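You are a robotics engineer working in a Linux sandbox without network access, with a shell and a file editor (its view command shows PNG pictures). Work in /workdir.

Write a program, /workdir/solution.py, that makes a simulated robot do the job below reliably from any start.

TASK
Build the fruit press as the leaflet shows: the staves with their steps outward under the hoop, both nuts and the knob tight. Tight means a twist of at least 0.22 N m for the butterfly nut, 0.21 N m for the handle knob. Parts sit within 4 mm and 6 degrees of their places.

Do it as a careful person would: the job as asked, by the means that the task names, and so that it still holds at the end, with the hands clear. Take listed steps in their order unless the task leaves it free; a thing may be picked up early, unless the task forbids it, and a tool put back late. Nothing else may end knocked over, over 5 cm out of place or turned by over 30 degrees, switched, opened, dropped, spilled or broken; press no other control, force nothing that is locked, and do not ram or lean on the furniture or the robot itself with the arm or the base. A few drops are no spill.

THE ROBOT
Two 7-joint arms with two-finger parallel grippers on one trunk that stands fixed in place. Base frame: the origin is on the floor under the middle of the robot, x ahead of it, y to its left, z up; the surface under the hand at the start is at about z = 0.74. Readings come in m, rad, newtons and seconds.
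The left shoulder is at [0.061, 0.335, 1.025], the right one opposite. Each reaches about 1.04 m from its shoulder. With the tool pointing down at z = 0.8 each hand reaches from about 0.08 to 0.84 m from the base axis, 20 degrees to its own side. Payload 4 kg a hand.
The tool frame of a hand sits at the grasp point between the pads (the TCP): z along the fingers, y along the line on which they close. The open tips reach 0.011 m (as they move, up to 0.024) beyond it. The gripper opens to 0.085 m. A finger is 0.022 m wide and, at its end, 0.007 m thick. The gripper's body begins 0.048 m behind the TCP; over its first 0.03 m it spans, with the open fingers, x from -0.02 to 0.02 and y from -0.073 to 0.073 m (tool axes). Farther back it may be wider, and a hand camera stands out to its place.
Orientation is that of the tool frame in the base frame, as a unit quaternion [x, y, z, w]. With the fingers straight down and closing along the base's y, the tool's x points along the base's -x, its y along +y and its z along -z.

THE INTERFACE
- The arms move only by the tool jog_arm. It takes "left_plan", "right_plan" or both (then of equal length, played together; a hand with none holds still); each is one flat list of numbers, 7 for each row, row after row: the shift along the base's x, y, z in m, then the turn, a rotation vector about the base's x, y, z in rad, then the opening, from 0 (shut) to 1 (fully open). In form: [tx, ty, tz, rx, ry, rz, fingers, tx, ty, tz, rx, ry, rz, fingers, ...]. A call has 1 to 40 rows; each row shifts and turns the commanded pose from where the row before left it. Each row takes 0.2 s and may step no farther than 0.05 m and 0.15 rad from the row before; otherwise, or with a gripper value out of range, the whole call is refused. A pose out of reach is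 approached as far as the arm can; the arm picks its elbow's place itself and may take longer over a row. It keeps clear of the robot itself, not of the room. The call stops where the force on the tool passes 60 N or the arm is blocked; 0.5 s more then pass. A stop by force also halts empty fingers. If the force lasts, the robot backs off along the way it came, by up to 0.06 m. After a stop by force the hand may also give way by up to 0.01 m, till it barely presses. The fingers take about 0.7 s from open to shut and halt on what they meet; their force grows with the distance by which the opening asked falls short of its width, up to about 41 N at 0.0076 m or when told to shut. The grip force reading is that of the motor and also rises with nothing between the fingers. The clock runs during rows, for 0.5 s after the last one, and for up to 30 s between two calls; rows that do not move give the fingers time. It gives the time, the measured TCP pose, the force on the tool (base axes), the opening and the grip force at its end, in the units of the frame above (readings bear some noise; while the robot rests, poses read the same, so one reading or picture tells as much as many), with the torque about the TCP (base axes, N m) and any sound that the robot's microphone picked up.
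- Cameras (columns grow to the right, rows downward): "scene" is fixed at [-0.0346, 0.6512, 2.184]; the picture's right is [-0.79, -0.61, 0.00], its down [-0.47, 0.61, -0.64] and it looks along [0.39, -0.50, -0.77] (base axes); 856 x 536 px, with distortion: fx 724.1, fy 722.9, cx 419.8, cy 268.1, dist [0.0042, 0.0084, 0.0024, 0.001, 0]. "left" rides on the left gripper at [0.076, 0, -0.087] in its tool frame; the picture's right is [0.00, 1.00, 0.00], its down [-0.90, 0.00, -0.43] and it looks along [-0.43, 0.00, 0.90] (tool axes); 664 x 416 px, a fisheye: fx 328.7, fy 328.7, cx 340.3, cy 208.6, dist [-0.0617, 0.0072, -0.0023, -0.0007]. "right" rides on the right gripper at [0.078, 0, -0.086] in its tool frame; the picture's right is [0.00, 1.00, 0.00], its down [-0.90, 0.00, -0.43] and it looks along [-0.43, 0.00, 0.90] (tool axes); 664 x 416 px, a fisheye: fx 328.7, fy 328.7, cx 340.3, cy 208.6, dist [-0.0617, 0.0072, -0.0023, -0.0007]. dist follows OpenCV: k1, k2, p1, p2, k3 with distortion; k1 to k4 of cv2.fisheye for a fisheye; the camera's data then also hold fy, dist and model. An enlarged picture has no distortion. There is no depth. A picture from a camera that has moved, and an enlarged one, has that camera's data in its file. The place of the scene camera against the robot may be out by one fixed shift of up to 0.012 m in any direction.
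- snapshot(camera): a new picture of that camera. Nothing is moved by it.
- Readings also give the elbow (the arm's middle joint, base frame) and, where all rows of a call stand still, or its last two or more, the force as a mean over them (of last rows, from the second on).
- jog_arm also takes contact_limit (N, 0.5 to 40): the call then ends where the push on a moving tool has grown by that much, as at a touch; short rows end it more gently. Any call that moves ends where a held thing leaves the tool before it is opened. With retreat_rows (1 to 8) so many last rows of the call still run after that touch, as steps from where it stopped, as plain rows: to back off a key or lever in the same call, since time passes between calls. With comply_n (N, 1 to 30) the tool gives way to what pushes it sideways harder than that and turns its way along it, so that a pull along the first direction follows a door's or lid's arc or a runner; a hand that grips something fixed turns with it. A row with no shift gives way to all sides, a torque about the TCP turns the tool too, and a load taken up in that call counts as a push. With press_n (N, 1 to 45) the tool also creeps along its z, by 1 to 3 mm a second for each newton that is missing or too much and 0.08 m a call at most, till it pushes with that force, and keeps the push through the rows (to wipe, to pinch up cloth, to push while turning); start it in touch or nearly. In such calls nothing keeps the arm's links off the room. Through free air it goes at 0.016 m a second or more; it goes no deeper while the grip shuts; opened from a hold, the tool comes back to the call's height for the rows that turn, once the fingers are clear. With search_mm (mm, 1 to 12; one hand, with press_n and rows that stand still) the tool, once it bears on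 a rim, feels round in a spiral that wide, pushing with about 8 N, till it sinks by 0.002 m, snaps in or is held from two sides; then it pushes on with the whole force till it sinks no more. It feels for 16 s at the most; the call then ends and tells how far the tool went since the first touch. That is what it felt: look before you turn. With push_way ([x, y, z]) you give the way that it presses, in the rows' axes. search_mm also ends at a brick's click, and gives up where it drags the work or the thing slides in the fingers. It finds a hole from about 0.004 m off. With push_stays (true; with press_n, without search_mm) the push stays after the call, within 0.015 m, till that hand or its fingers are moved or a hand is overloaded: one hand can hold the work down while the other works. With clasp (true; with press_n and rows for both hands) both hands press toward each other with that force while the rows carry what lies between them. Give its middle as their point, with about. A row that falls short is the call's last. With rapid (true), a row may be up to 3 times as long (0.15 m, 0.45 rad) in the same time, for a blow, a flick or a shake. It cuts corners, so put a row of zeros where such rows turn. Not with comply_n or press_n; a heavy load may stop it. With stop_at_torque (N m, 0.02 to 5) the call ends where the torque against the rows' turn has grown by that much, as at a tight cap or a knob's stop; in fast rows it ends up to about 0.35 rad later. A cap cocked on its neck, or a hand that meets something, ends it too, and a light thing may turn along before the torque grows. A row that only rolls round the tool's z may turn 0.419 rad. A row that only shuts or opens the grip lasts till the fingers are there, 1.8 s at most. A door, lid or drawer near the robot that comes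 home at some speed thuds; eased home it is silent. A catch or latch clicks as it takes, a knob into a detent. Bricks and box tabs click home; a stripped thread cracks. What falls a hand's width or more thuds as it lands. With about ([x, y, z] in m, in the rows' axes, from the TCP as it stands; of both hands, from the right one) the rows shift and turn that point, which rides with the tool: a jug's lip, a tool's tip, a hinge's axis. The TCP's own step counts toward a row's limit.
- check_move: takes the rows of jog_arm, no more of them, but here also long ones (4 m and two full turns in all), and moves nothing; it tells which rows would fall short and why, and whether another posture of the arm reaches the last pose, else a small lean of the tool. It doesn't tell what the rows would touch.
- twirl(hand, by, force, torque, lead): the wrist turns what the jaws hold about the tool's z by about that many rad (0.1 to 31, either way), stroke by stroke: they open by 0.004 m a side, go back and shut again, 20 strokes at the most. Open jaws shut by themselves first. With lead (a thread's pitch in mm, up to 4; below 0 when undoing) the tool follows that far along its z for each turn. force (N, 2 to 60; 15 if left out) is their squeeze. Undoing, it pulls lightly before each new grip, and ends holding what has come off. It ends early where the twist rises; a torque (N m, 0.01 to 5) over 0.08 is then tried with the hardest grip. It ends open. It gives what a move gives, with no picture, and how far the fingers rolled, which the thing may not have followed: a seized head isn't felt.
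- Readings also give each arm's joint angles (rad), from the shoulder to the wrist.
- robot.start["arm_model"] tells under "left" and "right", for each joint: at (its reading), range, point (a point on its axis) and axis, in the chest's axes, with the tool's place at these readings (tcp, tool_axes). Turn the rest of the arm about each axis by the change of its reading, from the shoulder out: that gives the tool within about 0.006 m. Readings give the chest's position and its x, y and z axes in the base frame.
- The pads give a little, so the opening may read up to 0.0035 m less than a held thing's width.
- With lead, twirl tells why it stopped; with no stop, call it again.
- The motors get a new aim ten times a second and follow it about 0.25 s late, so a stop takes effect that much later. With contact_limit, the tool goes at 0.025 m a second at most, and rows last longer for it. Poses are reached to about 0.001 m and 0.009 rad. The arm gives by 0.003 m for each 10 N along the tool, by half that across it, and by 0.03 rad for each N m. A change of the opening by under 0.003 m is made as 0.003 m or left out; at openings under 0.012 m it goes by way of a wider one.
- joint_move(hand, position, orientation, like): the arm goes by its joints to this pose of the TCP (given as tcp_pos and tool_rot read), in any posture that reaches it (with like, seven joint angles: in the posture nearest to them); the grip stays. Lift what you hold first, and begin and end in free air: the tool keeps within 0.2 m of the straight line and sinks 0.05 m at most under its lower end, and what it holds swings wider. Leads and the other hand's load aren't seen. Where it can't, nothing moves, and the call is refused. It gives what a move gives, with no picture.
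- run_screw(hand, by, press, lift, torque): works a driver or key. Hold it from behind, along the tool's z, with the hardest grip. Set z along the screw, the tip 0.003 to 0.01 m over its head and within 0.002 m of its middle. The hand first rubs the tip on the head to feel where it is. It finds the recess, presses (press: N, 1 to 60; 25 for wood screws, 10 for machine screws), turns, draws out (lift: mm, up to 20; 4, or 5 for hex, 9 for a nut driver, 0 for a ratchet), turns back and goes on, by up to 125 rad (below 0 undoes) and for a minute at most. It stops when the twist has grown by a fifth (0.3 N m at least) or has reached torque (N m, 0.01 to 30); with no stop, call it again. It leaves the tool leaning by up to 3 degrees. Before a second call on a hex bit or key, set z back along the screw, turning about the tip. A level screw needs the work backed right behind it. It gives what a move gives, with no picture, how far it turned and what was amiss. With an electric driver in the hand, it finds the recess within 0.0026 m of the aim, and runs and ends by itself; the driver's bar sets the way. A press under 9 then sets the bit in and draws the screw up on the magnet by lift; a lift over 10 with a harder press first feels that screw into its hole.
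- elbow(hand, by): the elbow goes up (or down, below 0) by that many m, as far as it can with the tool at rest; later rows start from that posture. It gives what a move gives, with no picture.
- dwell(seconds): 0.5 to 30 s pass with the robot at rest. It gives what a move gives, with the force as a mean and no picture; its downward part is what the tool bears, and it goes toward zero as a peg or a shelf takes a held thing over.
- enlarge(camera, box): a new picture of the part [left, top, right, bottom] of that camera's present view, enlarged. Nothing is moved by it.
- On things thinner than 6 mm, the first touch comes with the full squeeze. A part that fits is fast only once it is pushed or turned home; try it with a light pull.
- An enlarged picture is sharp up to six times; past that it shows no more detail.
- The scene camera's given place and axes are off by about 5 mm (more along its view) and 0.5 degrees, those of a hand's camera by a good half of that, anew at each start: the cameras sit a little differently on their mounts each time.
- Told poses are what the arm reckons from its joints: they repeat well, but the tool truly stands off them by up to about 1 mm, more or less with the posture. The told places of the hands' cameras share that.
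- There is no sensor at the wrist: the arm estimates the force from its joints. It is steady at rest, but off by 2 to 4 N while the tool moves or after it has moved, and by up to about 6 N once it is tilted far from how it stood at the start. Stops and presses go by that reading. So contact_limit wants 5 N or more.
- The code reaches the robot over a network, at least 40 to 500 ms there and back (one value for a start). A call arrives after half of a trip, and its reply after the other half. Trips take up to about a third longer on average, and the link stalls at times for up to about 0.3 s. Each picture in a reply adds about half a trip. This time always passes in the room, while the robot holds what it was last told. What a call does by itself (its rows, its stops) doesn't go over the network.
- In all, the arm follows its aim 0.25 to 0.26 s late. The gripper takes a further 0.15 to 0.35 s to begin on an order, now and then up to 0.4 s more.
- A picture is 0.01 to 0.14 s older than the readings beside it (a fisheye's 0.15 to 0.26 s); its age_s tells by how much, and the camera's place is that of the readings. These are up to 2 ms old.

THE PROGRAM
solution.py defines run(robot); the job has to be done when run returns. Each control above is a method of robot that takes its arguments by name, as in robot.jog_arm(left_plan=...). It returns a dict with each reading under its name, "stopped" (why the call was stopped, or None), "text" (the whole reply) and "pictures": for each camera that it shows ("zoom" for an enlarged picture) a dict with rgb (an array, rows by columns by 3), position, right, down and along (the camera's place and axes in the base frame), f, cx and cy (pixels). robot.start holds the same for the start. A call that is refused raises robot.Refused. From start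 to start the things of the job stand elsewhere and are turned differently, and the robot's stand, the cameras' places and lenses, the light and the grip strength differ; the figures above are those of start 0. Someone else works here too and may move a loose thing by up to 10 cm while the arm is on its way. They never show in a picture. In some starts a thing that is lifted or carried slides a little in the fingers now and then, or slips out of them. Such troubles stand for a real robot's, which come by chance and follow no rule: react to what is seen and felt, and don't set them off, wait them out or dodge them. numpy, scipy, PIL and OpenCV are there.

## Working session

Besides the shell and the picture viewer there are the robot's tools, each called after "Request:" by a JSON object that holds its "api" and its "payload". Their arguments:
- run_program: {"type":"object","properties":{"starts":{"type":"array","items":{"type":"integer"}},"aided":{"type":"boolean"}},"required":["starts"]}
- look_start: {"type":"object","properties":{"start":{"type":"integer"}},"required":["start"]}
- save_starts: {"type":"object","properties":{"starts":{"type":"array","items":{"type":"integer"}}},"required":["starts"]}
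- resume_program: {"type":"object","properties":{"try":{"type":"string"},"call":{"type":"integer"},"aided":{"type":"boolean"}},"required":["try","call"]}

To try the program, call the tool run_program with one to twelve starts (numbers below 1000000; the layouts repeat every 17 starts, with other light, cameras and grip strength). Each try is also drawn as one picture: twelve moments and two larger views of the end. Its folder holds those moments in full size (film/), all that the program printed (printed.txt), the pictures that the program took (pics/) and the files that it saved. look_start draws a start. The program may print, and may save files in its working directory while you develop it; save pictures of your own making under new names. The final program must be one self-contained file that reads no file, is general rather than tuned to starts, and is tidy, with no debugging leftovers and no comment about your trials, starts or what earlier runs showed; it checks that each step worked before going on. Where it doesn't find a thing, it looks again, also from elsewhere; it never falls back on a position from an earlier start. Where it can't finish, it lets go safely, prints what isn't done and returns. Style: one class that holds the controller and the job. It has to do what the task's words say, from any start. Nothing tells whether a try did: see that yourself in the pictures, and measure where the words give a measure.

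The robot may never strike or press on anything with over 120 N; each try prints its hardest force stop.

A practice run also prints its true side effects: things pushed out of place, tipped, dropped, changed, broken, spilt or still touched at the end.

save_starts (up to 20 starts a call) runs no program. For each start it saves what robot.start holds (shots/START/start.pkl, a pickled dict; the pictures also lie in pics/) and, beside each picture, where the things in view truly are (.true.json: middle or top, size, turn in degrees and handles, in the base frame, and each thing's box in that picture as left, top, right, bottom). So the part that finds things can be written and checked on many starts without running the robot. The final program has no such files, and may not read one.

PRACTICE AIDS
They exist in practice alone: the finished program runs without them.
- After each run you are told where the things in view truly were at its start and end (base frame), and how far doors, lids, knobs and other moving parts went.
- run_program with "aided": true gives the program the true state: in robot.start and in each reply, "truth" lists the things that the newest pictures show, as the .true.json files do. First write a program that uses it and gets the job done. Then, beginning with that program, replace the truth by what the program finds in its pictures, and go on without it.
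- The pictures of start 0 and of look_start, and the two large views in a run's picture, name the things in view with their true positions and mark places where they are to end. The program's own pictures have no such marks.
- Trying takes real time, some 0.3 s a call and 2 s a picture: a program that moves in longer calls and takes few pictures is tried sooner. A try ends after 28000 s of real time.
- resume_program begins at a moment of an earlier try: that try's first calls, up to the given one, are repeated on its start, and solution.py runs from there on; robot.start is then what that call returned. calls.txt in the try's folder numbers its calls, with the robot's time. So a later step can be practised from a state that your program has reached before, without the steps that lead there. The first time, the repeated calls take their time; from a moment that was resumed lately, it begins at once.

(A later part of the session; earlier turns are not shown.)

```bash
cd /workdir; wc -l src/*.py; cat src/d_builder.py | sed -n 1,420p
```

```text
  177 src/a_geometry.py
  289 src/b_shapes.py
  294 src/c_pictures.py
  994 src/d_builder.py
 1754 total
# ---------------------------------------------------------------- the controller and the job

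class PressBuilder:
    """Keeps track of every thing on the table, and assembles the press with both arms.

    A thing has a place relative to its parent: a hand, another thing, or the base frame (None).
    A setback raises RuntimeError; the step is then tried again after a new survey.
    """

    PARK = {hand: pose(0.42, 0.48 * SIDE[hand], 1.08, rz=90 * DEG * SIDE[hand]) @ DOWN for hand in HANDS}
    PARKED_JOINTS = np.array([-0.3, 0.19, 0.1, 1.53, -0.02, 1.42, -1.15])
    LOOKOUTS = ({"left": ((0.48, 0.05, 1.08), (0.6, 0.27, 1.05), (0.45, 0.47, 1.08)),
                 "right": ((0.48, -0.1, 1.08), (0.6, -0.33, 1.05), (0.45, -0.5, 1.08))},
                {"left": ((0.61, 0.1, 1.03), (0.42, 0.25, 1.06), (0.6, 0.42, 1.05)),
                 "right": ((0.61, -0.14, 1.03), (0.42, -0.3, 1.06), (0.6, -0.48, 1.05))})
    ATTEMPTS = 12
    GAP = 18 * MM
    LIFT = 18 * MM

    def __init__(self, robot):
        self.robot = robot
        self.reading, self.tool = {}, {}
        self.note(robot.start)
        self.opening = {hand: 1.0 for hand in HANDS}
        self.mount = {hand: NOMINAL_MOUNT for hand in HANDS}
        self.lens = {hand: robot.start["pictures"][hand] for hand in HANDS}
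        self.table_edge = self.tabletop = None
        self.berth = np.zeros(2)
        self.random = np.random.default_rng(0)
        self.surveys = 0
        self.unsettled = False
        self.things = {}
        for name in ("leaflet", "basin", "beam", "rack 1", "rack 2", "hoop", "handle", "nut 1", "nut 2", "knob"):
            self.add(name)
        for k in range(10):
            self.add(f"stave {k + 1}", f"rack {k // 5 + 1}", RACK_SLOTS[k % 5])

    # ------------------------------------------------------------ what is where

    def add(self, name, parent=None, place=None):
        kind = name.split()[0]
        self.things[name] = Record(name=name, kind=kind, shape=SHAPES[kind], parent=parent, place=place,
                                   grasp=None, seat=None, fast=False, haunts=[], views=[], misses=[])

    def where(self, thing):
        """The thing's pose in the base frame, or None while it is lost."""
        if thing.parent is None or thing.place is None:
            return thing.place
        parent = self.tool[thing.parent] if thing.parent in HANDS else self.where(self.things[thing.parent])
        return None if parent is None else parent @ thing.place

    def children(self, name):
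        return [thing for thing in self.things.values() if thing.parent == name]

    def held(self, hand):
        return next(iter(self.children(hand)), None)

    def group(self, thing):
        return [thing] + self.children(thing.name)

    def bodies(self, things):
        return [(thing.shape, self.where(thing)) for thing in things if self.where(thing) is not None]

    def others(self, things):
        names = [thing.name for thing in things if thing is not None]
        return [thing for thing in self.things.values() if thing.name not in names]

    def missing(self):
        return [thing.name for thing in self.things.values() if self.where(thing) is None]

    def bulk(self, things):
        """Points that outline the things, in the base frame."""
        return np.vstack([np.zeros((0, 3))] + [apply(place, shape.bulk) for shape, place in self.bodies(things)])

    def lose(self, thing, why):
        """Forgets where a thing is, and reports the setback."""
        thing.haunts, thing.views, thing.misses = thing.haunts[:2] + [self.where(thing)], [], []
        thing.parent = thing.place = thing.seat = None
        raise RuntimeError(f"the {thing.name} {why}")

    def attach(self, thing, parent):
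        place = self.where(thing)
        if parent is not None:
            place = inv(self.tool[parent] if parent in HANDS else self.where(self.things[parent])) @ place
        thing.parent, thing.place = parent, place

    # ------------------------------------------------------------ moving

    def note(self, reply):
        self.reading.update(reply)
        for hand in HANDS:
            if hand + "_tcp_pos" in reply:
                turn = Rotation.from_quat(reply[hand + "_tool_rot"]).as_rotvec()
                self.tool[hand] = pose(*reply[hand + "_tcp_pos"], *turn)
        return reply

    def call(self, control, **arguments):
        try:
            return self.note(getattr(self.robot, control)(**arguments))
        except self.robot.Refused as refusal:
            raise RuntimeError(f"{control} was refused: {refusal}") from refusal

    def angles(self, hand):
        return np.array(self.reading[hand + "_joint angles"])

    def width(self, hand):
        return self.reading[hand + "_width"]

    def jog(self, hand, rows, **options):
        """Plays rows of shift and turn; returns why they were stopped, if they were."""
        for first in range(0, len(rows), 40):
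            plan = [float(value) for row in rows[first:first + 40] for value in (*row, self.opening[hand])]
            stopped = self.call("jog_arm", **{hand + "_plan": plan}, **options)["stopped"]
            if stopped:
                return stopped
        return None

    def move(self, hand, *goals, pace=0.045, **options):
        """Goes through the goals; returns why it was stopped, if it was."""
        here, rows = self.tool[hand], []
        roll = -SIDE[hand] * self.angles(hand)[6]
        for goal in goals:
            for there in glide(hand, here, goal, roll, pace):
                rows.append(np.r_[there[:3, 3] - here[:3, 3], numbers(there @ inv(here))[3:]])
                here, roll = there, roll + wrap(roll_of(hand, there) - roll)
        return self.jog(hand, rows + [np.zeros(6)], **options)

    def go(self, hand, *goals, **options):
        """A move through free air, which has to arrive, and with what the hand holds."""
        for way in (goals, goals[-1:]):
            stopped = self.move(hand, *way, **options)
            self.check_hold(hand)
            if stopped:
                raise RuntimeError(f"the {hand} hand was stopped: {stopped}")
            miss = numbers(inv(goals[-1]) @ self.tool[hand])
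            if norm(miss[:3]) < 0.008 and norm(miss[3:]) < 0.05:
                return
            if norm(miss[:3]) > 0.02 or norm(miss[3:]) > 0.1:
                break
        raise RuntimeError(f"the {hand} hand fell short")

    def set_width(self, hand, width):
        self.opening[hand] = min(1.0, width / FULL_WIDTH)
        self.jog(hand, [np.zeros(6)])

    def check_hold(self, hand):
        thing = self.held(hand)
        if thing is not None and self.width(hand) < max(0.5 * thing.grasp.width, thing.grasp.width - 0.012):
            self.lose(thing, "left the fingers")

    def cruise_height(self, hand, tool):
        """The height of the TCP at which the hand, so turned, and its load pass over everything."""
        lowest = apply(tool, gripper_model(0.0).bulk)[:, 2].min()
        load = self.held(hand)
        if load is not None:
            lowest = min(lowest, apply(tool @ load.place, load.shape.bulk)[:, 2].min())
        standing = self.bulk(self.others([*map(self.held, HANDS), self.things["leaflet"]]))
        top = standing[:, 2].max(initial=TABLE + (0.225 if self.things["basin"].place is None else 0))
        return tool[2, 3] - lowest + top + 0.015

    def travel(self, hand, goal, width=None):
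        """Goes up, over everything and down to the goal, with the other hand out of the way."""
        for other in HANDS:
            flipped = self.angles(other)[[1, 5]].min() < 0
            if flipped or (other != hand and norm((self.tool[other] - self.PARK[other])[:3, 3]) > 0.06):
                self.park(other)
        here = self.tool[hand]
        height = max(self.cruise_height(hand, here), self.cruise_height(hand, goal))
        if width is not None:
            self.go(hand, *ascent(hand, here, height))
            self.opening[hand] = min(1.0, width / FULL_WIDTH)
            here = self.tool[hand]
        self.go(hand, *ascent(hand, here, height), *ascent(hand, goal, height)[::-1], goal)

    def park(self, hand):
        """Takes the hand aside; an arm that has got into an odd posture is led back by its joints."""
        way_up = ascent(hand, self.tool[hand], self.cruise_height(hand, self.tool[hand]))
        stopped = self.move(hand, *way_up, self.PARK[hand])
        self.check_hold(hand)
        if stopped:
            raise RuntimeError(f"the {hand} hand was stopped: {stopped}")
        oddness = np.abs(self.angles(hand) - self.PARKED_JOINTS).max()
        if oddness > 1:
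            for angles in np.linspace(self.angles(hand), self.PARKED_JOINTS, int(oddness / 0.15) + 2)[1:]:
                tool = pose(*self.reading["chest position"]) @ tool_at(self.robot.start["arm_model"][hand], angles)
                with contextlib.suppress(RuntimeError):
                    self.call("joint_move", hand=hand, position=tool[:3, 3].tolist(), like=angles.tolist(),
                              orientation=Rotation.from_matrix(tool[:3, :3]).as_quat().tolist())
        self.go(hand, self.PARK[hand])

    # ------------------------------------------------------------ seeing

    def picture(self, hand, points=None):
        """A view from the hand's camera: the whole of it, or enlarged on these points."""
        if points is None:
            picture = self.call("snapshot", camera=hand)["pictures"][hand]
        else:
            lens = self.lens[hand]
            wide = Record(camera=self.tool[hand] @ self.mount[hand], f=lens["f"], centre=(lens["cx"], lens["cy"]),
                          fisheye=lens["dist"][:4])
            size = np.array(lens["rgb"].shape[1::-1])
            pixels = np.clip(project(wide, points), 0, size)
            side = int(np.clip(np.ptp(pixels, axis=0).max() + 30, 110, size[1]))
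            corner = np.clip((pixels.min(0) + pixels.max(0) - side) / 2, 0, size - side).astype(int)
            picture = self.call("enlarge", camera=hand, box=np.r_[corner, corner + side].tolist())["pictures"]["zoom"]
        view = make_view(picture, self.mount[hand], self.width(hand))
        self.tool[hand] = view.tool
        return view

    def calibrate(self, hand):
        """Learns how the camera sits on its mount from the open pads; their long edges also fit at false depths."""
        pads = pads_model()
        views = [self.picture(hand, apply(self.tool[hand], pads.points[side * pads.points[:, 1] >= 0]))
                 for side in (0, 1, -1)]
        fits = []
        for depth in np.linspace(-0.012, 0.012, 5):
            mount = NOMINAL_MOUNT @ pose(z=depth)
            for chosen, leeway in ((views[:1], 0.007), (views, 0.002), (views, 0.002)):
                for view in chosen:
                    view.camera = mount
                limits = (leeway,) * 3 + (0.01,) * 3
                motion, agreement = fit_edges(chosen, [(pads, np.eye(4))], lambda view: [], mount, limits)
                mount = inv(motion) @ mount
            fits.append((agreement, mount))
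        agreement, self.mount[hand] = max(fits, key=lambda fit: fit[0])
        self.debug("CALIB", hand, round(agreement, 2), np.round(numbers(inv(NOMINAL_MOUNT) @ self.mount[hand]) * 1000, 1))
        if agreement < 0.6:
            raise RuntimeError(f"the {hand} camera could not be calibrated")

    def match(self, views, things, frame, limits, leap=np.eye(4)):
        """Fits things, as one rigid group and after a first leap, to the views; the rest may hide parts of them."""
        rest = self.bodies(self.others(things))
        motion, agreement = fit_edges(views, [(shape, leap @ place) for shape, place in self.bodies(things)],
                                      lambda view: rest + [(gripper_model(view.width, False), view.tool)],
                                      frame, limits)
        return motion @ leap, agreement

    def refit(self, views, thing, leeway):
        """Corrects the place of a loose thing, with what stands in it; returns how well the views agree."""
        leeway = min(leeway, thing.shape.radius / 2)
        turn = leeway / thing.shape.radius
        if upright := stands(thing.place):
            frame = thing.place = settled(thing.place)
            limits = (leeway, 0.05 if thing.kind == "leaflet" else leeway, 0.002, 0.004, 0.004, turn)
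        else:
            frame, limits = thing.place @ pose(*thing.shape.middle), (leeway,) * 3 + (turn,) * 3
        motion, agreement = self.match(views, self.group(thing), frame, limits)
        thing.place = motion @ thing.place
        hover = self.bulk([thing])[:, 2].min() - TABLE
        if not upright and hover < 4 * MM:
            thing.place = raised(thing.place, -hover)
        return agreement

    def match_warily(self, view, thing, frame, narrow, wide, leaps=()):
        """Fits a thing within narrow limits; a fit within the wide ones is believed only if it is clearly better.

        Where the narrow fit fails outright, the wide one is also begun from each of the leaps.
        """
        near = self.match([view], [thing], frame, narrow)
        leaps = [np.eye(4), *leaps] if near[1] < 0.38 else [np.eye(4)]
        far = max((self.match([view], [thing], frame, wide, leap) for leap in leaps), key=lambda fit: fit[1])
        return far if far[1] > near[1] + 0.12 else near

    def refit_held(self, view, thing):
        """Corrects the place of a thing between the pads, where it may have slid or swung."""
        pads, turn = view.tool @ pose(z=0.014), 1 / max(thing.shape.radius, 0.02)
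        middle = apply(self.where(thing), thing.shape.middle)
        leaps = [pose(z=-0.009)] + [pads @ pose(ry=swing) @ inv(pads) for swing in np.linspace(-0.55, 0.55, 12)]
        sags = [leap for leap in leaps if apply(leap, middle)[2] < middle[2] - 0.5 * MM]
        motion, agreement = self.match_warily(view, thing, pads, (0.001, 0.0006, 0.001, 0.012, 0.001 * turn, 0.015),
                                              (0.004, 0.0006, 0.007, 0.012, 0.007 * turn, 0.015), sags)
        thing.place = inv(view.tool) @ motion @ self.where(thing)
        return agreement

    def standing_matches(self, views, thing):
        """The likeliest (score, pose) of a lost thing, by its colour and outline, if it stands on the table."""
        colour, yaws = LOOKS[thing.kind]
        members = [(thing.shape, np.eye(4))]
        allowed = self.tabletop
        if thing.kind == "rack":
            members += [(child.shape, child.place) for child in self.children(thing.name)]
        if thing.kind == "leaflet":
            members = [(model([box(0, 14, -211, 211, 0, 6, "paper")]), np.eye(4))]
            allowed = allowed & (MAP_X > self.table_edge + 0.2)[:, None]
        maps = colour_maps(views, colour, self.bodies(self.things.values()))
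        matches = best_matches(maps, stencil(members), np.array(yaws) * DEG, allowed, 4)
        return [(score, place) for score, place in matches if score > 0.2]

    def search_standing(self, views, thing):
        """Seeks a lost thing all over the table, first by its colour and outline and then by its edges."""
        best, best_place = 0.85, None
        for likeness, thing.place in self.standing_matches(views, thing):
            agreement = self.refit(views, thing, 0.013)
            if 0.3 < agreement < 0.7:
                agreement = self.refit(views, thing, 0.013)
            if agreement > 0.35 and likeness + agreement > best:
                best, best_place = likeness + agreement, thing.place
        thing.place = best_place

    def look_round(self, spot, radius):
        """Wide and enlarged views of a spot from three sides."""
        hand = min(HANDS, key=lambda hand: norm(spot - SHOULDER[hand]) + (self.held(hand) is not None))
        wide, close = [], []
        for turn in (-90 * DEG, 0, 90 * DEG):
            tool = pose(*spot, rz=heading(spot - SHOULDER[hand]) + turn) @ pose(0.05) @ DOWN
            self.travel(hand, drawn_in(hand, raised(tool, self.cruise_height(hand, tool) - tool[2, 3])))
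            wide.append(add_maps(self.picture(hand)))
            close.append(self.picture(hand, spot + radius * grid((-1, 1), (-1, 1), (0,))))
        return wide, close

    def fallen_matches(self, views, thing, region):
        """The likeliest (score, pose) of a lost part in any attitude, within a region of the map."""
        colour, known = LOOKS[thing.kind][0], self.bodies(self.things.values())
        blobs = np.argwhere((colour_maps(views, colour, known) > 0.6) & region)
        if len(blobs) < 10:
            return []
        seeds = np.column_stack((MAP_X[blobs[:, 1]], MAP_Y[blobs[:, 2]], TABLE + np.array(LEVELS)[blobs[:, 0]]))
        evidence = [colour_evidence(view, colour, known, self.tabletop) for view in views]
        return fit_outline(views, evidence, thing.shape, seeds, self.random)

    def search_anyhow(self, views, thing):
        """Seeks a part that may have been moved or have fallen, and looks closely at each likely spot."""
        shape = thing.shape
        likely = [place for _, place in self.standing_matches(views, thing)] + thing.haunts
        fallen = [place for _, place in self.fallen_matches(views, thing, self.tabletop)]
        leads = []
        for thing.place in likely + fallen:
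            leads.append((self.refit(views, thing, 0.008), apply(thing.place, shape.middle)))
        for _ in range(3):
            thing.place = None
            if not leads:
                return
            spot = max(leads, key=lambda lead: lead[0])[1]
            leads = [lead for lead in leads if norm(lead[1] - spot) > 0.04]
            wide, close = self.look_round(spot, shape.radius + 0.02)
            region = self.tabletop & (np.hypot(MAP_X[:, None] - spot[0], MAP_Y - spot[1]) < shape.radius + 0.02)
            places = [place for place in likely if norm(apply(place, shape.middle) - spot) < 0.04]
            for _, place in self.fallen_matches(wide, thing, region):
                places += likenesses(shape, place)
            if thing.kind == "knob" and places:
                places += [pose(*apply(places[-1], shape.middle)) @ turn @ pose(*-shape.middle) for turn in ON_LOBES]
            fits = []
            for thing.place in places:
                if thing.place[2, 2] > 0 or thing.kind not in REVERSIBLE:
                    self.refit(close, thing, 0.008)
                    fits.append((self.refit(close, thing, 0.003), thing.place))
            agreement, thing.place = max(fits, key=lambda fit: fit[0], default=(0, None))
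            self.debug("ANYHOW", thing.name, np.round(spot, 3), np.round(sorted(fit[0] for fit in fits)[::-1][:5], 2), thing.place is not None and np.round(numbers(thing.place), 3))
            if agreement > (0.5 if thing.kind == "knob" else 0.55):
                thing.views = [] if stands(thing.place) else close[::2]
                return
        thing.place = None

    def find_tabletop(self, views):
        """Marks the cells of the map that lie on the table: beyond its edges the floor and the wall look warm."""
        warmth = colour_maps(views, "warm", [])[0]
        ahead = warmth[:140, np.abs(MAP_Y) < 0.5].mean(1)
        self.table_edge = MAP_X[3 + np.argmax(ahead[:-6] - ahead[6:])]
        beyond = MAP_Y[warmth[(MAP_X > self.table_edge) & (MAP_X < 0.85)].mean(0) > 0.3]
        left, right = beyond[beyond > 0.49].min(initial=1), beyond[beyond < -0.57].max(initial=-1)
        self.tabletop = (MAP_X > self.table_edge + 0.004)[:, None] & (MAP_Y > right + 0.006) & (MAP_Y < left - 0.006)

    def survey(self):
        """Looks over the whole table, confirms what is known and seeks what is not; past a load, only the basin."""
        views = []
        for hand in sorted(HANDS, key=lambda hand: SIDE[hand] * self.tool[hand][1, 3]):
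            if self.held(hand) is None:
                self.park(hand)
                self.opening[hand] = 1.0
            for spot in self.LOOKOUTS[self.surveys % 2][hand]:
                self.travel(hand, pose(*spot, rz=90 * DEG * SIDE[hand]) @ DOWN)
                views.append(add_maps(self.picture(hand)))
        self.surveys += 1
        if self.tabletop is None:
            self.find_tabletop(views)
        loose = self.children(None)
        if any(map(self.held, HANDS)):
            loose = [self.things["basin"]]
        for thing in loose:
            known = thing.place
            if known is not None and thing.kind != "leaflet" and self.refit(views, thing, 0.004) < 0.5:
                thing.haunts, thing.place = [known], None
            elif thing.views:
                thing.place = known
        for thing in loose:
            if thing.place is None and (self.surveys == 1 or thing.kind not in ENTRY):
                self.search_standing(views, thing)
        for thing in loose:
            if thing.place is None and thing.kind in ENTRY:
                self.search_anyhow(views, thing)

    def observe(self, hand, thing, points=None):
        """Measures a thing, with what stands in it, and what the hand holds, in one enlarged picture."""
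        load = self.held(hand)
        view = self.picture(hand, self.bulk([thing]) if points is None else points)
        root = thing if thing.parent is None else self.things[thing.parent]
        if self.refit([view] + root.views, root, 0.006) < 0.33:
            self.lose(root, "is not where it was")
        if load is not None:
            on_its_bevel = load.kind == "stave" and self.width(hand) < load.grasp.width - 0.4 * MM
            if on_its_bevel or self.refit_held(view, load) < 0.3:
                self.check_hold(hand)
                load.place = pose(z=0.01) @ load.place
                self.put_down(hand)
                raise RuntimeError(f"the {load.name} sat askew in the fingers")
        return view

    def check_in_rack(self, view, stave):
        """Makes sure that a stave stands in its slot of the rack, and which way its step faces."""
        agreements = []
        for _ in BOTH_ENDS:
            agreements.append(self.match([view], [stave], self.where(stave), (0.001,) * 3 + (0.01,) * 3)[1])
            stave.place = stave.place @ HALF_TURN
        if max(agreements) < 0.45:
            self.lose(stave, "is not in its rack")
        if agreements[1] > agreements[0] + 0.15:
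            stave.place = stave.place @ HALF_TURN
            raise RuntimeError(f"the {stave.name} faces the other way")

    def felt_in_seat(self, stave):
```

```bash
cd /workdir; sed -n 420,720p src/d_builder.py
```

```text
    def felt_in_seat(self, stave):
        """Whether the fingers shut on a stave where it should stand; edge on, an empty slot looks much like one."""
        hand = self.return_to(stave)
        felt = self.shut_on(hand, stave.grasp)
        self.debug("FELT", stave.name, felt)
        self.set_width(hand, stave.grasp.width + 0.012)
        return felt

    def check_in_seat(self, hand, thing):
        """Lifts the open hand and measures that the thing sits where it should; returns how far it is turned there."""
        self.go(hand, drawn_in(hand, raised(self.tool[hand], 0.04)), pace=0.02)
        view = self.observe(hand, thing)
        turns = np.full(3, 0.002 / max(thing.shape.radius, 0.05))
        motion, agreement = self.match_warily(view, thing, self.where(thing), (0.001, 0.001, 0.001, *turns),
                                              (0.002, 0.002, 0.01, *3 * turns))
        if agreement < 0.4 or (thing.kind == "stave" and agreement < 0.8 and not self.felt_in_seat(thing)):
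            self.lose(thing, "is not in its seat")
        found = motion @ self.where(thing)
        off = numbers(inv(self.where(thing)) @ found)
        if norm((*off[:2], max(off[2], 0))) > 3.2 * MM or norm(off[3:5]) > 5 * DEG:
            thing.parent, thing.place, thing.seat = None, found, None
            raise RuntimeError(f"the {thing.name} is not home")
        self.debug("seat", thing.name, round(agreement, 2), np.round(off * 1000, 1))
        return off[5]

    def follow_on_stud(self, hand, thing):
        """Measures where a nut or the knob stands and how it is turned; the picture only bounds its reckoned height."""
        basin, expected = self.things["basin"], self.where(thing)
        view = self.picture(hand, apply(expected, 2 * thing.shape.bulk))
        best, found = 0.0, expected
        for yaw in (0, 30, -30, 60, -60, 90) if thing.kind == "nut" else (0, 15):
            motion, agreement = self.match([view], [thing], expected, (0.0025, 0.0025, 0.005, 0.01, 0.01, 0.4),
                                           expected @ pose(rz=yaw * DEG) @ inv(expected))
            if agreement > best:
                best, found = agreement, motion @ expected
            if best > 0.75:
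                break
        if best < 0.35:
            self.miss_on_stud(thing, "was not seen on its stud")
        *shift, higher = (found - expected)[:3, 3]
        basin.place = pose(*shift) @ basin.place
        height = max(thing.place[2, 3] + higher - np.clip(higher, -2.5 * MM, 2.5 * MM), thing.seat[2, 3])
        thing.place = pose(*thing.seat[:2, 3], height, rz=heading((inv(basin.place) @ found)[:3, 0]))
        self.debug("stud fit", round(best, 2), np.round((found - expected)[:3, 3] * 1000, 1))

    def miss_on_stud(self, thing, why):
        """Reports a setback at a stud; a part that has run down some of its thread can't have left it."""
        if self.gap(thing, thing.seat) > THREAD_LENGTH - PITCH:
            self.lose(thing, why)
        raise RuntimeError(f"the {thing.name} {why}")

    # ------------------------------------------------------------ planning

    @staticmethod
    def approachable(hand, tool, width, obstacles):
        """Whether the gripper, so far open, clears the table and the obstacle points on its way down to a pose."""
        gripper = gripper_model(round(width, 3))
        if apply(tool, gripper.bulk)[:, 2].min() < TABLE + 1 * MM:
            return False
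        for step in [raised(tool, height) for height in (0, 0.01, 0.02, 0.035)] + ascent(hand, tool, 0.95):
            local = apply(inv(step), obstacles)
            local = local[((local > gripper.low - 0.01) & (local < gripper.high + 0.01)).all(1)]
            if distances(gripper, local).min(initial=1) < 2.5 * MM:
                return False
        return True

    def picks(self, thing, place=None, final=False):
        """Every (cost, hand, grasp) that can lift a thing at a place; or where it is, but for those that failed."""
        place, misses = (self.where(thing), thing.misses) if place is None else (place, [])
        obstacles = np.vstack((self.bulk(self.others([thing])), apply(place, thing.shape.points)))
        found = []
        for hand, grip in itertools.product(HANDS, GRASPS[thing.kind]):
            grip = off_the_table(place, grip)
            tool = place @ grip.place
            cost = grip.cost + strain(hand, tool) + strain(hand, raised(tool, self.LIFT))
            in_sight = (tool @ NOMINAL_MOUNT)[2, 2] < -0.48
            if (np.isfinite(cost) and in_sight and (grip.final or not final)
                    and sum(alike(grip, miss) for miss in misses) < 2):
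                for grip.opening, risk in ((grip.width + self.GAP, 0), (grip.width + 8 * MM, 1.5)):
                    if self.approachable(hand, tool, grip.opening, obstacles):
                        found.append((cost + risk, hand, grip))
                        break
        return found

    def route(self, thing, picks, goals, height):
        """The easiest pick that brings a thing down from a height onto one of the goals, or None."""
        obstacles = self.bulk(self.others([thing]))
        options = [Record(hand=hand, grip=grip, index=k,
                          cost=cost + 2 * strain(hand, raised(goal @ grip.place, height)))
                   for cost, hand, grip in picks for k, goal in enumerate(goals)]
        for option in sorted(options, key=lambda option: option.cost):
            tool = goals[option.index] @ option.grip.place
            if (np.isfinite(option.cost + strain(option.hand, tool))
                    and self.approachable(option.hand, tool, option.grip.width + 0.012, obstacles)):
                return option
        return None

    def route_to_seat(self, thing, seats, place=None):
        goals = [self.things["basin"].place @ seat for seat in seats]
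        return self.route(thing, self.picks(thing, place, True), goals, ENTRY[thing.kind] + 0.008)

    def free_places(self, thing, attitudes, keep_clear):
        """For one spot of the table after another, the handiest first, the poses in which a thing has room there."""
        crowd = KDTree(np.vstack((self.bulk(self.others([thing])), keep_clear))[:, :2])
        room = 0.08 if thing.kind == "stave" else 0.035
        spots = grid(np.arange(self.table_edge + room + 0.025, 0.69, 0.03), np.arange(-0.44, 0.43, 0.03))
        stretch = np.min([norm(spots - SHOULDER[hand][:2], axis=1) for hand in HANDS], axis=0)
        effort = norm(spots - self.where(thing)[:2, 3], axis=1) + 3 * np.maximum(np.abs(stretch - 0.52) - 0.06, 0)
        rests = [pose(*-apply(turn, thing.shape.middle)[:2], TABLE - apply(turn, thing.shape.points)[:, 2].min()) @ turn
                 for turn in attitudes]
        for spot in spots[np.argsort(effort)]:
            if crowd.query(spot)[0] > room:
                places = [pose(*spot, rz=yaw) @ rest for yaw in ANY_WAY[::2] for rest in rests]
                outlines = [apply(place, thing.shape.bulk)[:, :2] for place in places]
                yield [place for place, outline in zip(places, outlines)
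                       if crowd.query(outline)[0].min() > 0.035 and outline[:, 0].min() > self.table_edge + 0.02]

    def route_aside(self, thing, picks, seats=None, keep_clear=np.zeros((0, 3))):
        """A pick and a free place that bring a thing on: upright if that can be, or else lying ready to be stood up."""
        def within_tilt(picks, attitudes):
            return [pick for pick in picks if any((attitude @ pick[2].place)[2, 2] < -0.55 for attitude in attitudes)]

        def leads_on(place):
            if not stands(place):
                return within_tilt(self.picks(thing, place), UPRIGHT)
            return self.route_to_seat(thing, seats, place) if seats else self.picks(thing, place, True)

        leaning = LEANING if thing.kind in THREADED else []
        as_it_hangs = [DOWN @ thing.place] if thing.parent in HANDS else []
        for attitudes in (UPRIGHT, leaning, LYING, as_it_hangs):
            fitting = within_tilt(picks, attitudes)
            for places in itertools.islice(self.free_places(thing, attitudes, keep_clear), 60 if fitting else 0):
                while option := self.route(thing, fitting, places, self.LIFT):
                    option.place = places.pop(option.index)
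                    if leads_on(settled(option.place)):
                        return option
        return None

    def route_into_open(self, thing):
        """A hand, its pose with shut fingers on a hemmed-in part, and the shift that frees the part best; or None."""
        place, outline, obstacles = self.where(thing), self.bulk([thing]), self.bulk(self.others([thing]))
        crowd = KDTree(obstacles)
        room = min(crowd.query(outline)[0].min() - 1.5 * MM, 0.004)
        middle = apply(place, thing.shape.middle)
        top = outline[norm((outline - middle)[:, :2], axis=1) < 0.012, 2].max(initial=middle[2])
        tools = [pose(*middle[:2], top + tip_reach(0.0), rz=yaw) @ DOWN for yaw in ANY_WAY[::2]]
        options = []
        for length, way in itertools.product((0.025, 0.05, 0.09, 0.14), heading(place[:3, 2]) + ANY_WAY[::2]):
            shift = pose(length * np.cos(way), length * np.sin(way))
            track = np.vstack([outline + share * shift[:3, 3] for share in np.linspace(0, 1, 12)])
            if crowd.query(track)[0].min() > room and track[:, 0].min() > self.table_edge + 0.01:
                ease = sum(np.exp(-cost) for cost, _, _ in self.picks(thing, shift @ place)) / (length + 0.05)
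                options += [Record(cost=strain(hand, tool) + strain(hand, shift @ tool) - np.log(ease), hand=hand,
                                   tool=tool, shift=shift) for hand in HANDS for tool in tools if ease > 0]
        for option in sorted(options, key=lambda option: option.cost):
            if np.isfinite(option.cost) and all(self.approachable(option.hand, tool, 0.0, obstacles)
                                                for tool in (option.tool, option.shift @ option.tool)):
                return option
        return None

    def basin_goal(self):
        """Where to draw the basin so that both arms can work on it, or None if it stands well enough."""
        basin = self.things["basin"]

        def overreach(shift):
            centre, *posts = apply(basin.place, [(x * MM, 0, 0) for x in (0, POST, -POST)])[:, :2] + shift
            reaches = [norm(centre - SHOULDER["left"][:2]) - 0.615, norm(centre - SHOULDER["right"][:2]) - 0.63,
                       *(norm(post - SHOULDER["right"][:2]) - 0.66 for post in posts)]
            return np.maximum(reaches, 0) @ (2, 1, 0.5, 0.5)

        if overreach(0) < 0.02:
            return None
        outline = apply(basin.place, basin.shape.bulk[::5])
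        tall = outline[:, 2] > TABLE + 0.06
        racks = [self.things["rack 1"], self.things["rack 2"]]
        fixed = KDTree(self.bulk(racks + [self.things["leaflet"]])[:, :2])
        staves = KDTree(self.bulk([thing for rack in racks for thing in self.group(rack)])[:, :2])
        shifts = grid(np.arange(-0.3, 0.101, 0.01), np.arange(-0.2, 0.301, 0.01))
        costs = norm(shifts, axis=1) + 5 * np.array([overreach(shift) for shift in shifts])
        best, best_cost = None, 5 * overreach(0) - 0.03
        for k in np.argsort(costs):
            if costs[k] >= best_cost:
                break
            goal, moved = pose(*shifts[k]) @ basin.place, outline[:, :2] + shifts[k]
            if (goal[0, 3] > self.table_edge + 0.114 and fixed.query(moved)[0].min() > 0.02
                    and staves.query(moved[tall])[0].min() > 0.08
                    and fixed.query(self.sweep(goal)[:, :2])[0].min() > 0.008):
                cost = costs[k] + 0.04 * len(self.in_the_way(goal))
                if cost < best_cost:
                    best, best_cost = goal, cost
        return best

    def sweep(self, goal):
        """Points that the basin passes over on its way to a goal."""
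        basin = self.things["basin"]
        outline = apply(basin.place, basin.shape.bulk[basin.shape.bulk[:, 2] < 0.026][::2])
        return np.vstack([outline + share * (goal - basin.place)[:3, 3] for share in np.linspace(0.1, 1, 10)])

    def in_the_way(self, goal):
        """The loose parts that the basin would brush on its way to a goal, or would hem in there."""
        passed = KDTree(self.sweep(goal)[:, :2])
        final = KDTree(apply(goal, SHAPES["basin"].bulk)[:, :2])
        outlines = [(thing, self.bulk([thing])[:, :2]) for thing in self.children(None)
                    if thing.kind in ENTRY and thing.place is not None]
        return [thing for thing, outline in outlines
                if passed.query(outline)[0].min() < 0.012 or final.query(outline)[0].min() < 0.025]

    # ------------------------------------------------------------ handling

    def shut_on(self, hand, grip):
        """Shuts the fingers and tells whether they have met the width of the grasp; if not, they open again."""
        before = self.opening[hand] * FULL_WIDTH
        self.set_width(hand, 0)
        if abs(self.width(hand) - grip.width + 1.5 * MM) < 3.5 * MM:
            return True
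        self.set_width(hand, before)
        return False

    def take(self, hand, thing, grip):
        """Comes down on a thing, measuring it on the way, and shuts the fingers on it."""
        target = self.where(thing) @ grip.place
        thing.misses.append(grip)
        self.travel(hand, ascent(hand, target, self.cruise_height(hand, target))[-1], grip.opening)
        view = self.observe(hand, thing)
        if thing.parent is not None:
            self.check_in_rack(view, thing)
        for height in [0.035] if target[2, 3] > 0.83 else [0.1, 0.035]:
            self.go(hand, drawn_in(hand, raised(self.where(thing) @ grip.place, height)), pace=0.03)
            self.observe(hand, thing)
        target = self.where(thing) @ grip.place
        self.go(hand, drawn_in(hand, raised(target, 0.025)), target, contact_limit=12)
        if not self.shut_on(hand, grip):
            raise RuntimeError(f"the fingers missed the {thing.name}")
        x, _, z, _, turn, _ = numbers(inv(self.tool[hand]) @ target)
        grip.width = self.width(hand)
        thing.haunts, thing.views, thing.misses = [self.where(thing)], [], []
        thing.parent, thing.place, thing.grasp = hand, pose(x, 0, z, ry=turn) @ inv(grip.place), grip

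    def pick_up(self, hand, thing, grip):
        self.take(hand, thing, grip)
        self.go(hand, raised(self.tool[hand], self.LIFT), pace=0.02)

    def release(self, hand, parent):
        thing = self.held(hand)
        self.attach(thing, parent)
        self.set_width(hand, thing.grasp.width + 0.012)

    def lower(self, hand, distance, force):
        """Goes straight down, by this distance at most, till the tool meets that force."""
        self.move(hand, raised(self.tool[hand], -distance), pace=0.004, contact_limit=force)
        self.check_hold(hand)

    def set_down(self, hand, thing, place):
        """Stands the held thing on the table and looks that it has stayed there."""
        self.travel(hand, raised(place, 0.03) @ inv(thing.place))
        self.refit_held(self.picture(hand, self.bulk([thing])), thing)
        self.go(hand, raised(place, 0.012) @ inv(thing.place), contact_limit=12)
        self.lower(hand, 0.024, 6)
        self.release(hand, None)
        thing.place = settled(pose(*(thing.place - place)[:2, 3]) @ place)
        self.go(hand, drawn_in(hand, raised(self.tool[hand], 0.04)), pace=0.02)
        self.observe(hand, thing)

    def put_down(self, hand):
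        """Finds room on the table for what the hand holds, and sets it down there."""
        thing = self.held(hand)
        option = self.route_aside(thing, [(0, hand, Record(place=inv(thing.place), width=thing.grasp.width))])
        if option is None:
            raise RuntimeError(f"there is no room for the {thing.name}")
        self.set_down(hand, thing, option.place)

    def slide_clear(self, thing):
        """Presses the shut fingers on a part that can't be grasped where it lies, and slides it into the open."""
        thing.misses = []
        option = self.route_into_open(thing) if self.bulk([thing])[:, 2].max() < TABLE + 0.05 else None
        if option is None:
            raise RuntimeError(f"no way was found to move the {thing.name}")
        hand = option.hand
        self.travel(hand, raised(option.tool, 0.012), 0.0)
        self.lower(hand, 0.018, 5)
        self.move(hand, option.shift @ self.tool[hand], pace=0.004, press_n=8)
        self.go(hand, drawn_in(hand, raised(self.tool[hand], 0.04)), pace=0.02)
        thing.haunts, thing.parent, thing.place = [self.where(thing)], None, option.shift @ self.where(thing)
        self.lose(thing, "had to be slid clear")

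    def set_aside(self, thing, **needs):
        option = self.route_aside(thing, self.picks(thing), **needs)
        if option is None:
            self.slide_clear(thing)
        else:
            self.pick_up(option.hand, thing, option.grip)
            self.set_down(option.hand, thing, option.place)

    def draw_basin(self, goal):
        """Clears the way and slides the basin along the table, held by the side that leads."""
        basin = self.things["basin"]
        for thing in self.in_the_way(goal):
            self.set_aside(thing, keep_clear=self.sweep(goal))
        way = unit((goal - basin.place)[:3, 3])
        picks = [(cost - 6 * unit(basin.place[:3, :3] @ (grip.place[:3, 3] * (1, 1, 0))) @ way, hand, grip)
                 for cost, hand, grip in self.picks(basin)]
```

```bash
cd /workdir; sed -n 720,994p src/d_builder.py
```

```text
                 for cost, hand, grip in self.picks(basin)]
        option = self.route(basin, picks, [goal], self.LIFT)
        if option is None:
            raise RuntimeError("no way was found to move the basin")
        hand = option.hand
        self.take(hand, basin, option.grip)
        target = pose(*(goal - self.where(basin))[:2, 3]) @ self.tool[hand]
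        try:
            if not self.move(hand, target, pace=0.012):
                self.jog(hand, [np.r_[(self.tool[hand] - target)[:3, 3], 0, 0, 0]])
        finally:
            if basin.parent == hand:
                self.release(hand, None)
        self.go(hand, *ascent(hand, self.tool[hand], self.cruise_height(hand, self.tool[hand])))
        self.refit([self.picture(hand)], basin, 0.03)
        self.observe(hand, basin)

    def align(self, hand, thing, seat):
        """Brings the held thing to just above its entry, by pictures that show it together with its seat."""
        basin = self.things["basin"]

        def above(height):
            return raised(basin.place @ seat, ENTRY[thing.kind] + height) @ inv(thing.place)

        def error():
            return numbers(inv(above(0.003) @ thing.place) @ self.where(thing))

        def look():
            near = self.bulk(self.group(basin))
            near = near[norm(near - (basin.place @ seat)[:3, 3], axis=1) < thing.shape.radius + 0.02]
            self.observe(hand, basin, np.vstack((self.bulk([thing]), near)))

        if norm(error()[:3]) > 0.02:
            self.travel(hand, ascent(hand, above(0.03), self.cruise_height(hand, above(0)))[-1])
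            look()
            self.go(hand, *ascent(hand, above(0.012), self.tool[hand][2, 3])[::-1], above(0.012), pace=0.03)
        for _ in range(3):
            look()
            off = error()
            self.debug("align", np.round(off * 1000, 1))
            self.go(hand, above(0.003))
            if norm(off[:2]) < 1.5 * MM and norm(off[3:]) * thing.shape.radius < 1.5 * MM:
                break
        for _ in range(2):
            off = (above(0.003) @ thing.place - self.where(thing))[:2, 3]
            if norm(off) > 0.5 * MM:
                self.go(hand, pose(*0.8 * off) @ self.tool[hand])

    def gap(self, thing, seat):
        """How far a thing stands above its seat."""
        return self.where(thing)[2, 3] - (self.things["basin"].place @ seat)[2, 3]

    def lower_beam(self, hand, beam, seat, nudge):
        """Rests the beam on its studs, swings it about the one in sight till the hidden hole catches, and lowers it."""
        resting = raised(self.tool[hand], ENTRY["beam"] - 0.0055 - self.gap(beam, seat))
        holes = apply(self.where(beam), [(POST * MM, 0, 0), (-POST * MM, 0, 0)])
        pivot = max(holes, key=lambda hole: hole @ resting[:3, 0])
        self.move(hand, *(pose(*pivot, rz=nudge + swing) @ pose(*-pivot) @ resting
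                          for swing in (0, 0.018, -0.018, 0.008, -0.006, 0)), pace=0.001)
        self.check_hold(hand)
        self.debug("rest", round(self.gap(beam, seat) * 1000, 1))
        if self.gap(beam, seat) < ENTRY["beam"] - 0.0025:
            self.lower(hand, self.gap(beam, seat) + 0.006, 11)
        if 0.002 < self.gap(beam, seat) < 0.02:
            self.lower(hand, self.gap(beam, seat) + 0.006, 16)

    def back_out(self, hand, thing, seat):
        """Lifts a thing that did not go in clear of its seat; if it has wedged, it is first turned level."""
        clear = raised(self.tool[hand], ENTRY[thing.kind] + 0.012 - self.gap(thing, seat))
        if self.move(hand, clear, contact_limit=16):
            self.refit_held(self.picture(hand, self.bulk([thing])), thing)
            level = raised(self.things["basin"].place @ seat, self.gap(thing, seat))
            self.go(hand, level @ inv(thing.place), pace=0.002)
            self.go(hand, raised(self.tool[hand], ENTRY[thing.kind] + 0.012 - self.gap(thing, seat)), pace=0.004)
        self.check_hold(hand)

    def entered(self, hand, thing, seat):
        """Whether a held thing has gone in; for a stave, whose slide pictures hardly show, by the hand's height."""
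        if thing.kind == "stave":
            return (self.tool[hand] - self.things["basin"].place @ seat @ thing.grasp.place)[2, 3] < 11 * MM
        return self.gap(thing, seat) < (THREAD_LENGTH + 2.5 * MM if thing.kind in THREADED else 6 * MM)

    def insert(self, hand, thing, seat):
        """Sets the held thing into its seat, or onto the start of its thread; feels for the way in if need be."""
        force = 8 if thing.kind in THREADED else 14
        thing.haunts.append(raised(self.things["basin"].place @ seat, THREAD_LENGTH * (thing.kind in THREADED)))
        for nudge in (0, 0.013, -0.013):
            self.align(hand, thing, seat)
            if thing.kind == "beam":
                self.lower_beam(hand, thing, seat, nudge)
            else:
                self.lower(hand, self.gap(thing, seat) + 0.006, force)
                if not self.entered(hand, thing, seat):
                    self.debug("gap", thing.name, round(self.gap(thing, seat) * 1000, 1))
                    self.jog(hand, [np.zeros(6)] * 3, press_n=force, search_mm=5, push_way=[0, 0, -1])
                    self.check_hold(hand)
            self.debug("gap", thing.name, round(self.gap(thing, seat) * 1000, 1))
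            if self.entered(hand, thing, seat):
                self.release(hand, "basin")
                thing.seat = seat
                thing.place = raised(seat, THREAD_LENGTH if thing.kind in THREADED else 0)
                return
            self.back_out(hand, thing, seat)
        raise RuntimeError(f"the {thing.name} did not go in")

    def regrip(self, hand, thing, grips):
        """Winds the open hand back round a nut or the knob on its stud, and shuts it there."""
        grip = min(grips, key=lambda grip: abs(roll_of(hand, self.where(thing) @ grip.place) - 1.0))
        target = self.where(thing) @ grip.place
        target = pose(*target[:3, 3], rz=heading(target[:3, 0])) @ DOWN
        self.go(hand, raised(target, max(0.0, self.tool[hand][2, 3] - target[2, 3])), target)
        if not self.shut_on(hand, grip):
            self.miss_on_stud(thing, "was missed on its stud")
        return grip

    def tighten(self, hand, thing):
        """Turns a nut or the knob down its stud, till it has come tight and a fresh grip hardly turns it further."""
        basin = self.things["basin"]
        wide = 2 * thing.shape.high[0] + self.GAP
        stops, slips, firm = 0, 0, False
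        for _ in range(20):
            self.set_width(hand, wide)
            self.follow_on_stud(hand, thing)
            gap = self.gap(thing, thing.seat)
            self.debug("stud gap", round(gap * 1000, 1), stops, slips, "yaw", round(heading(thing.place[:3, 0]), 3))
            if firm and gap < PITCH:
                self.go(hand, drawn_in(hand, raised(self.tool[hand], 0.04)), pace=0.02)
                return
            by_hub = thing.kind == "nut" and gap < 3 * PITCH
            grips = HUB_GRASPS if by_hub else [grip for grip in GRASPS[thing.kind] if grip.final]
            grip = self.regrip(hand, thing, grips)
            try:
                reply = self.call("twirl", hand=hand, by=3.1 if by_hub or gap < PITCH else 4 * np.pi, force=15,
                                  torque=TWIST if slips < 4 else TWIST_WHEN_SLIPPING, lead=PITCH / MM)
            finally:
                self.opening[hand] = wide / FULL_WIDTH
            stopped, rolled = "torque" in (reply["stopped"] or ""), abs(reply["fingers rolled"])
            firm = stopped and stops > 0 and rolled < 1.2
            stops += stopped
            slips += not stopped and gap < PITCH / 4
            gap = 0.0 if stopped else max(0.0, gap - PITCH * rolled / (2 * np.pi))
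            turned = inv(basin.place) @ self.tool[hand] @ inv(grip.place)
            thing.place = pose(*thing.seat[:2, 3], thing.seat[2, 3] + gap, rz=heading(turned[:3, 0]))
        raise RuntimeError(f"the {thing.name} did not come tight")

    # ------------------------------------------------------------ the job

    def open_seats(self, seats):
        taken = [thing.seat[:3, 3] for thing in self.children("basin") if thing.fast]
        return [seat for seat in seats if all(norm(seat[:3, 3] - place) > 0.005 for place in taken)]

    def prepare(self):
        for hand in sorted(HANDS, key=lambda hand: SIDE[hand] * self.tool[hand][1, 3]):
            self.park(hand)
        for hand in HANDS:
            self.calibrate(hand)
        self.survey()
        if self.missing() and self.surveys < 3:
            raise RuntimeError(f"not found: {', '.join(self.missing())}")
        return True

    def place_basin(self):
        """One move that brings the basin nearer; tells whether none was needed."""
        basin = self.things["basin"]
        if basin.place is None:
            raise RuntimeError("the basin was not found")
        goal = self.basin_goal() if norm(basin.place[:2, 3] - self.berth) > 0.02 else None
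        if goal is not None and self.picks(basin):
            self.draw_basin(goal)
            return False
        self.berth = basin.place[:2, 3]
        return True

    def advance(self, kind, seats):
        """One move toward having another part of this kind in one of the seats; tells whether it now is."""
        if not self.place_basin():
            return False
        parts = [thing for thing in self.things.values()
                 if thing.kind == kind and not thing.fast and self.where(thing) is not None]
        if not parts:
            raise RuntimeError(f"no {kind} was found")
        thing = next((thing for thing in parts if thing.seat is not None), None)
        if thing is None:
            routes = [(option, part) for part in parts if (option := self.route_to_seat(part, seats))]
            if not routes:
                self.set_aside(max(parts, key=lambda part: len(self.picks(part))), seats=seats)
                return False
            # The most awkward part goes first, while the most seats are still open to it.
            option, thing = max(routes, key=lambda route: route[0].cost - 10 * len(route[1].misses))
            hand = option.hand
            self.debug("FIT", thing.name, hand, round(option.cost, 2))
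            self.pick_up(hand, thing, option.grip)
            self.insert(hand, thing, seats[option.index])
        else:
            hand = self.return_to(thing)
        if kind in THREADED:
            self.tighten(hand, thing)
        elif abs(turn := self.check_in_seat(hand, thing)) > 3 * DEG and kind in SWIVELLING:
            self.straighten(thing, turn)
        thing.fast = True
        return True

    def return_to(self, thing):
        """Brings the hand that suits it back round a part that is in its seat; returns that hand."""
        option = self.route(thing, self.picks(thing, self.where(thing), True), [self.where(thing)], 0)
        if option is None:
            raise RuntimeError(f"the {thing.name} is out of reach")
        target = self.where(thing) @ option.grip.place
        self.travel(option.hand, raised(target, 0.03), option.grip.opening)
        self.go(option.hand, target, contact_limit=12)
        return option.hand

    def straighten(self, thing, turn):
        """Turns a part that has swivelled in its seat back into line."""
        thing.place = thing.seat @ pose(rz=turn)
        hand = self.return_to(thing)
        axis, wide = self.where(thing), self.opening[hand] * FULL_WIDTH
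        self.set_width(hand, 0)
        self.move(hand, axis @ pose(rz=-turn) @ inv(axis) @ self.tool[hand], pace=0.004)
        self.set_width(hand, wide)
        thing.place = thing.seat
        self.check_in_seat(hand, thing)

    def recover(self):
        """Sets down what a hand still holds, and looks over the table anew."""
        for hand in HANDS:
            self.jog(hand, [np.zeros(6)])
            self.check_hold(hand)
            if self.held(hand) is not None:
                self.survey()
                self.put_down(hand)
        self.survey()
        if self.missing():
            self.survey()
        self.unsettled = False

    def persist(self, action, *arguments):
        """Repeats an action till it reports success, and recovers from its setbacks; tells whether it did."""
        for _ in range(self.ATTEMPTS):
            try:
                if self.unsettled:
                    self.recover()
                if action(*arguments):
                    return True
            except (RuntimeError, ValueError) as setback:
                self.debug("SETBACK", setback)
                print(f"Setback: {setback}.")
                self.unsettled = self.surveys > 0
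        return False

    def withdraw(self):
        """Lets go of anything still held, as low as it will go, and takes both hands away."""
        for hand in sorted(HANDS, key=lambda hand: SIDE[hand] * self.tool[hand][1, 3]):
            if self.held(hand) is not None:
                self.lower(hand, self.tool[hand][2, 3] - TABLE, 6)
                self.release(hand, None)
            self.park(hand)
        return True

    def run(self):
        steps = list(STEPS)
        if self.persist(self.prepare) and self.persist(self.place_basin):
            while steps:
                _, kind, seats = steps[0]
                if not self.open_seats(seats):
                    steps.pop(0)
                elif not self.persist(self.advance, kind, self.open_seats(seats)):
                    break
        self.unsettled = False
        self.persist(self.withdraw)
        print(f"Not done: {', '.join(title for title, _, _ in steps)}." if steps else "The press is built.")


def run(robot):
    PressBuilder(robot).run()
```

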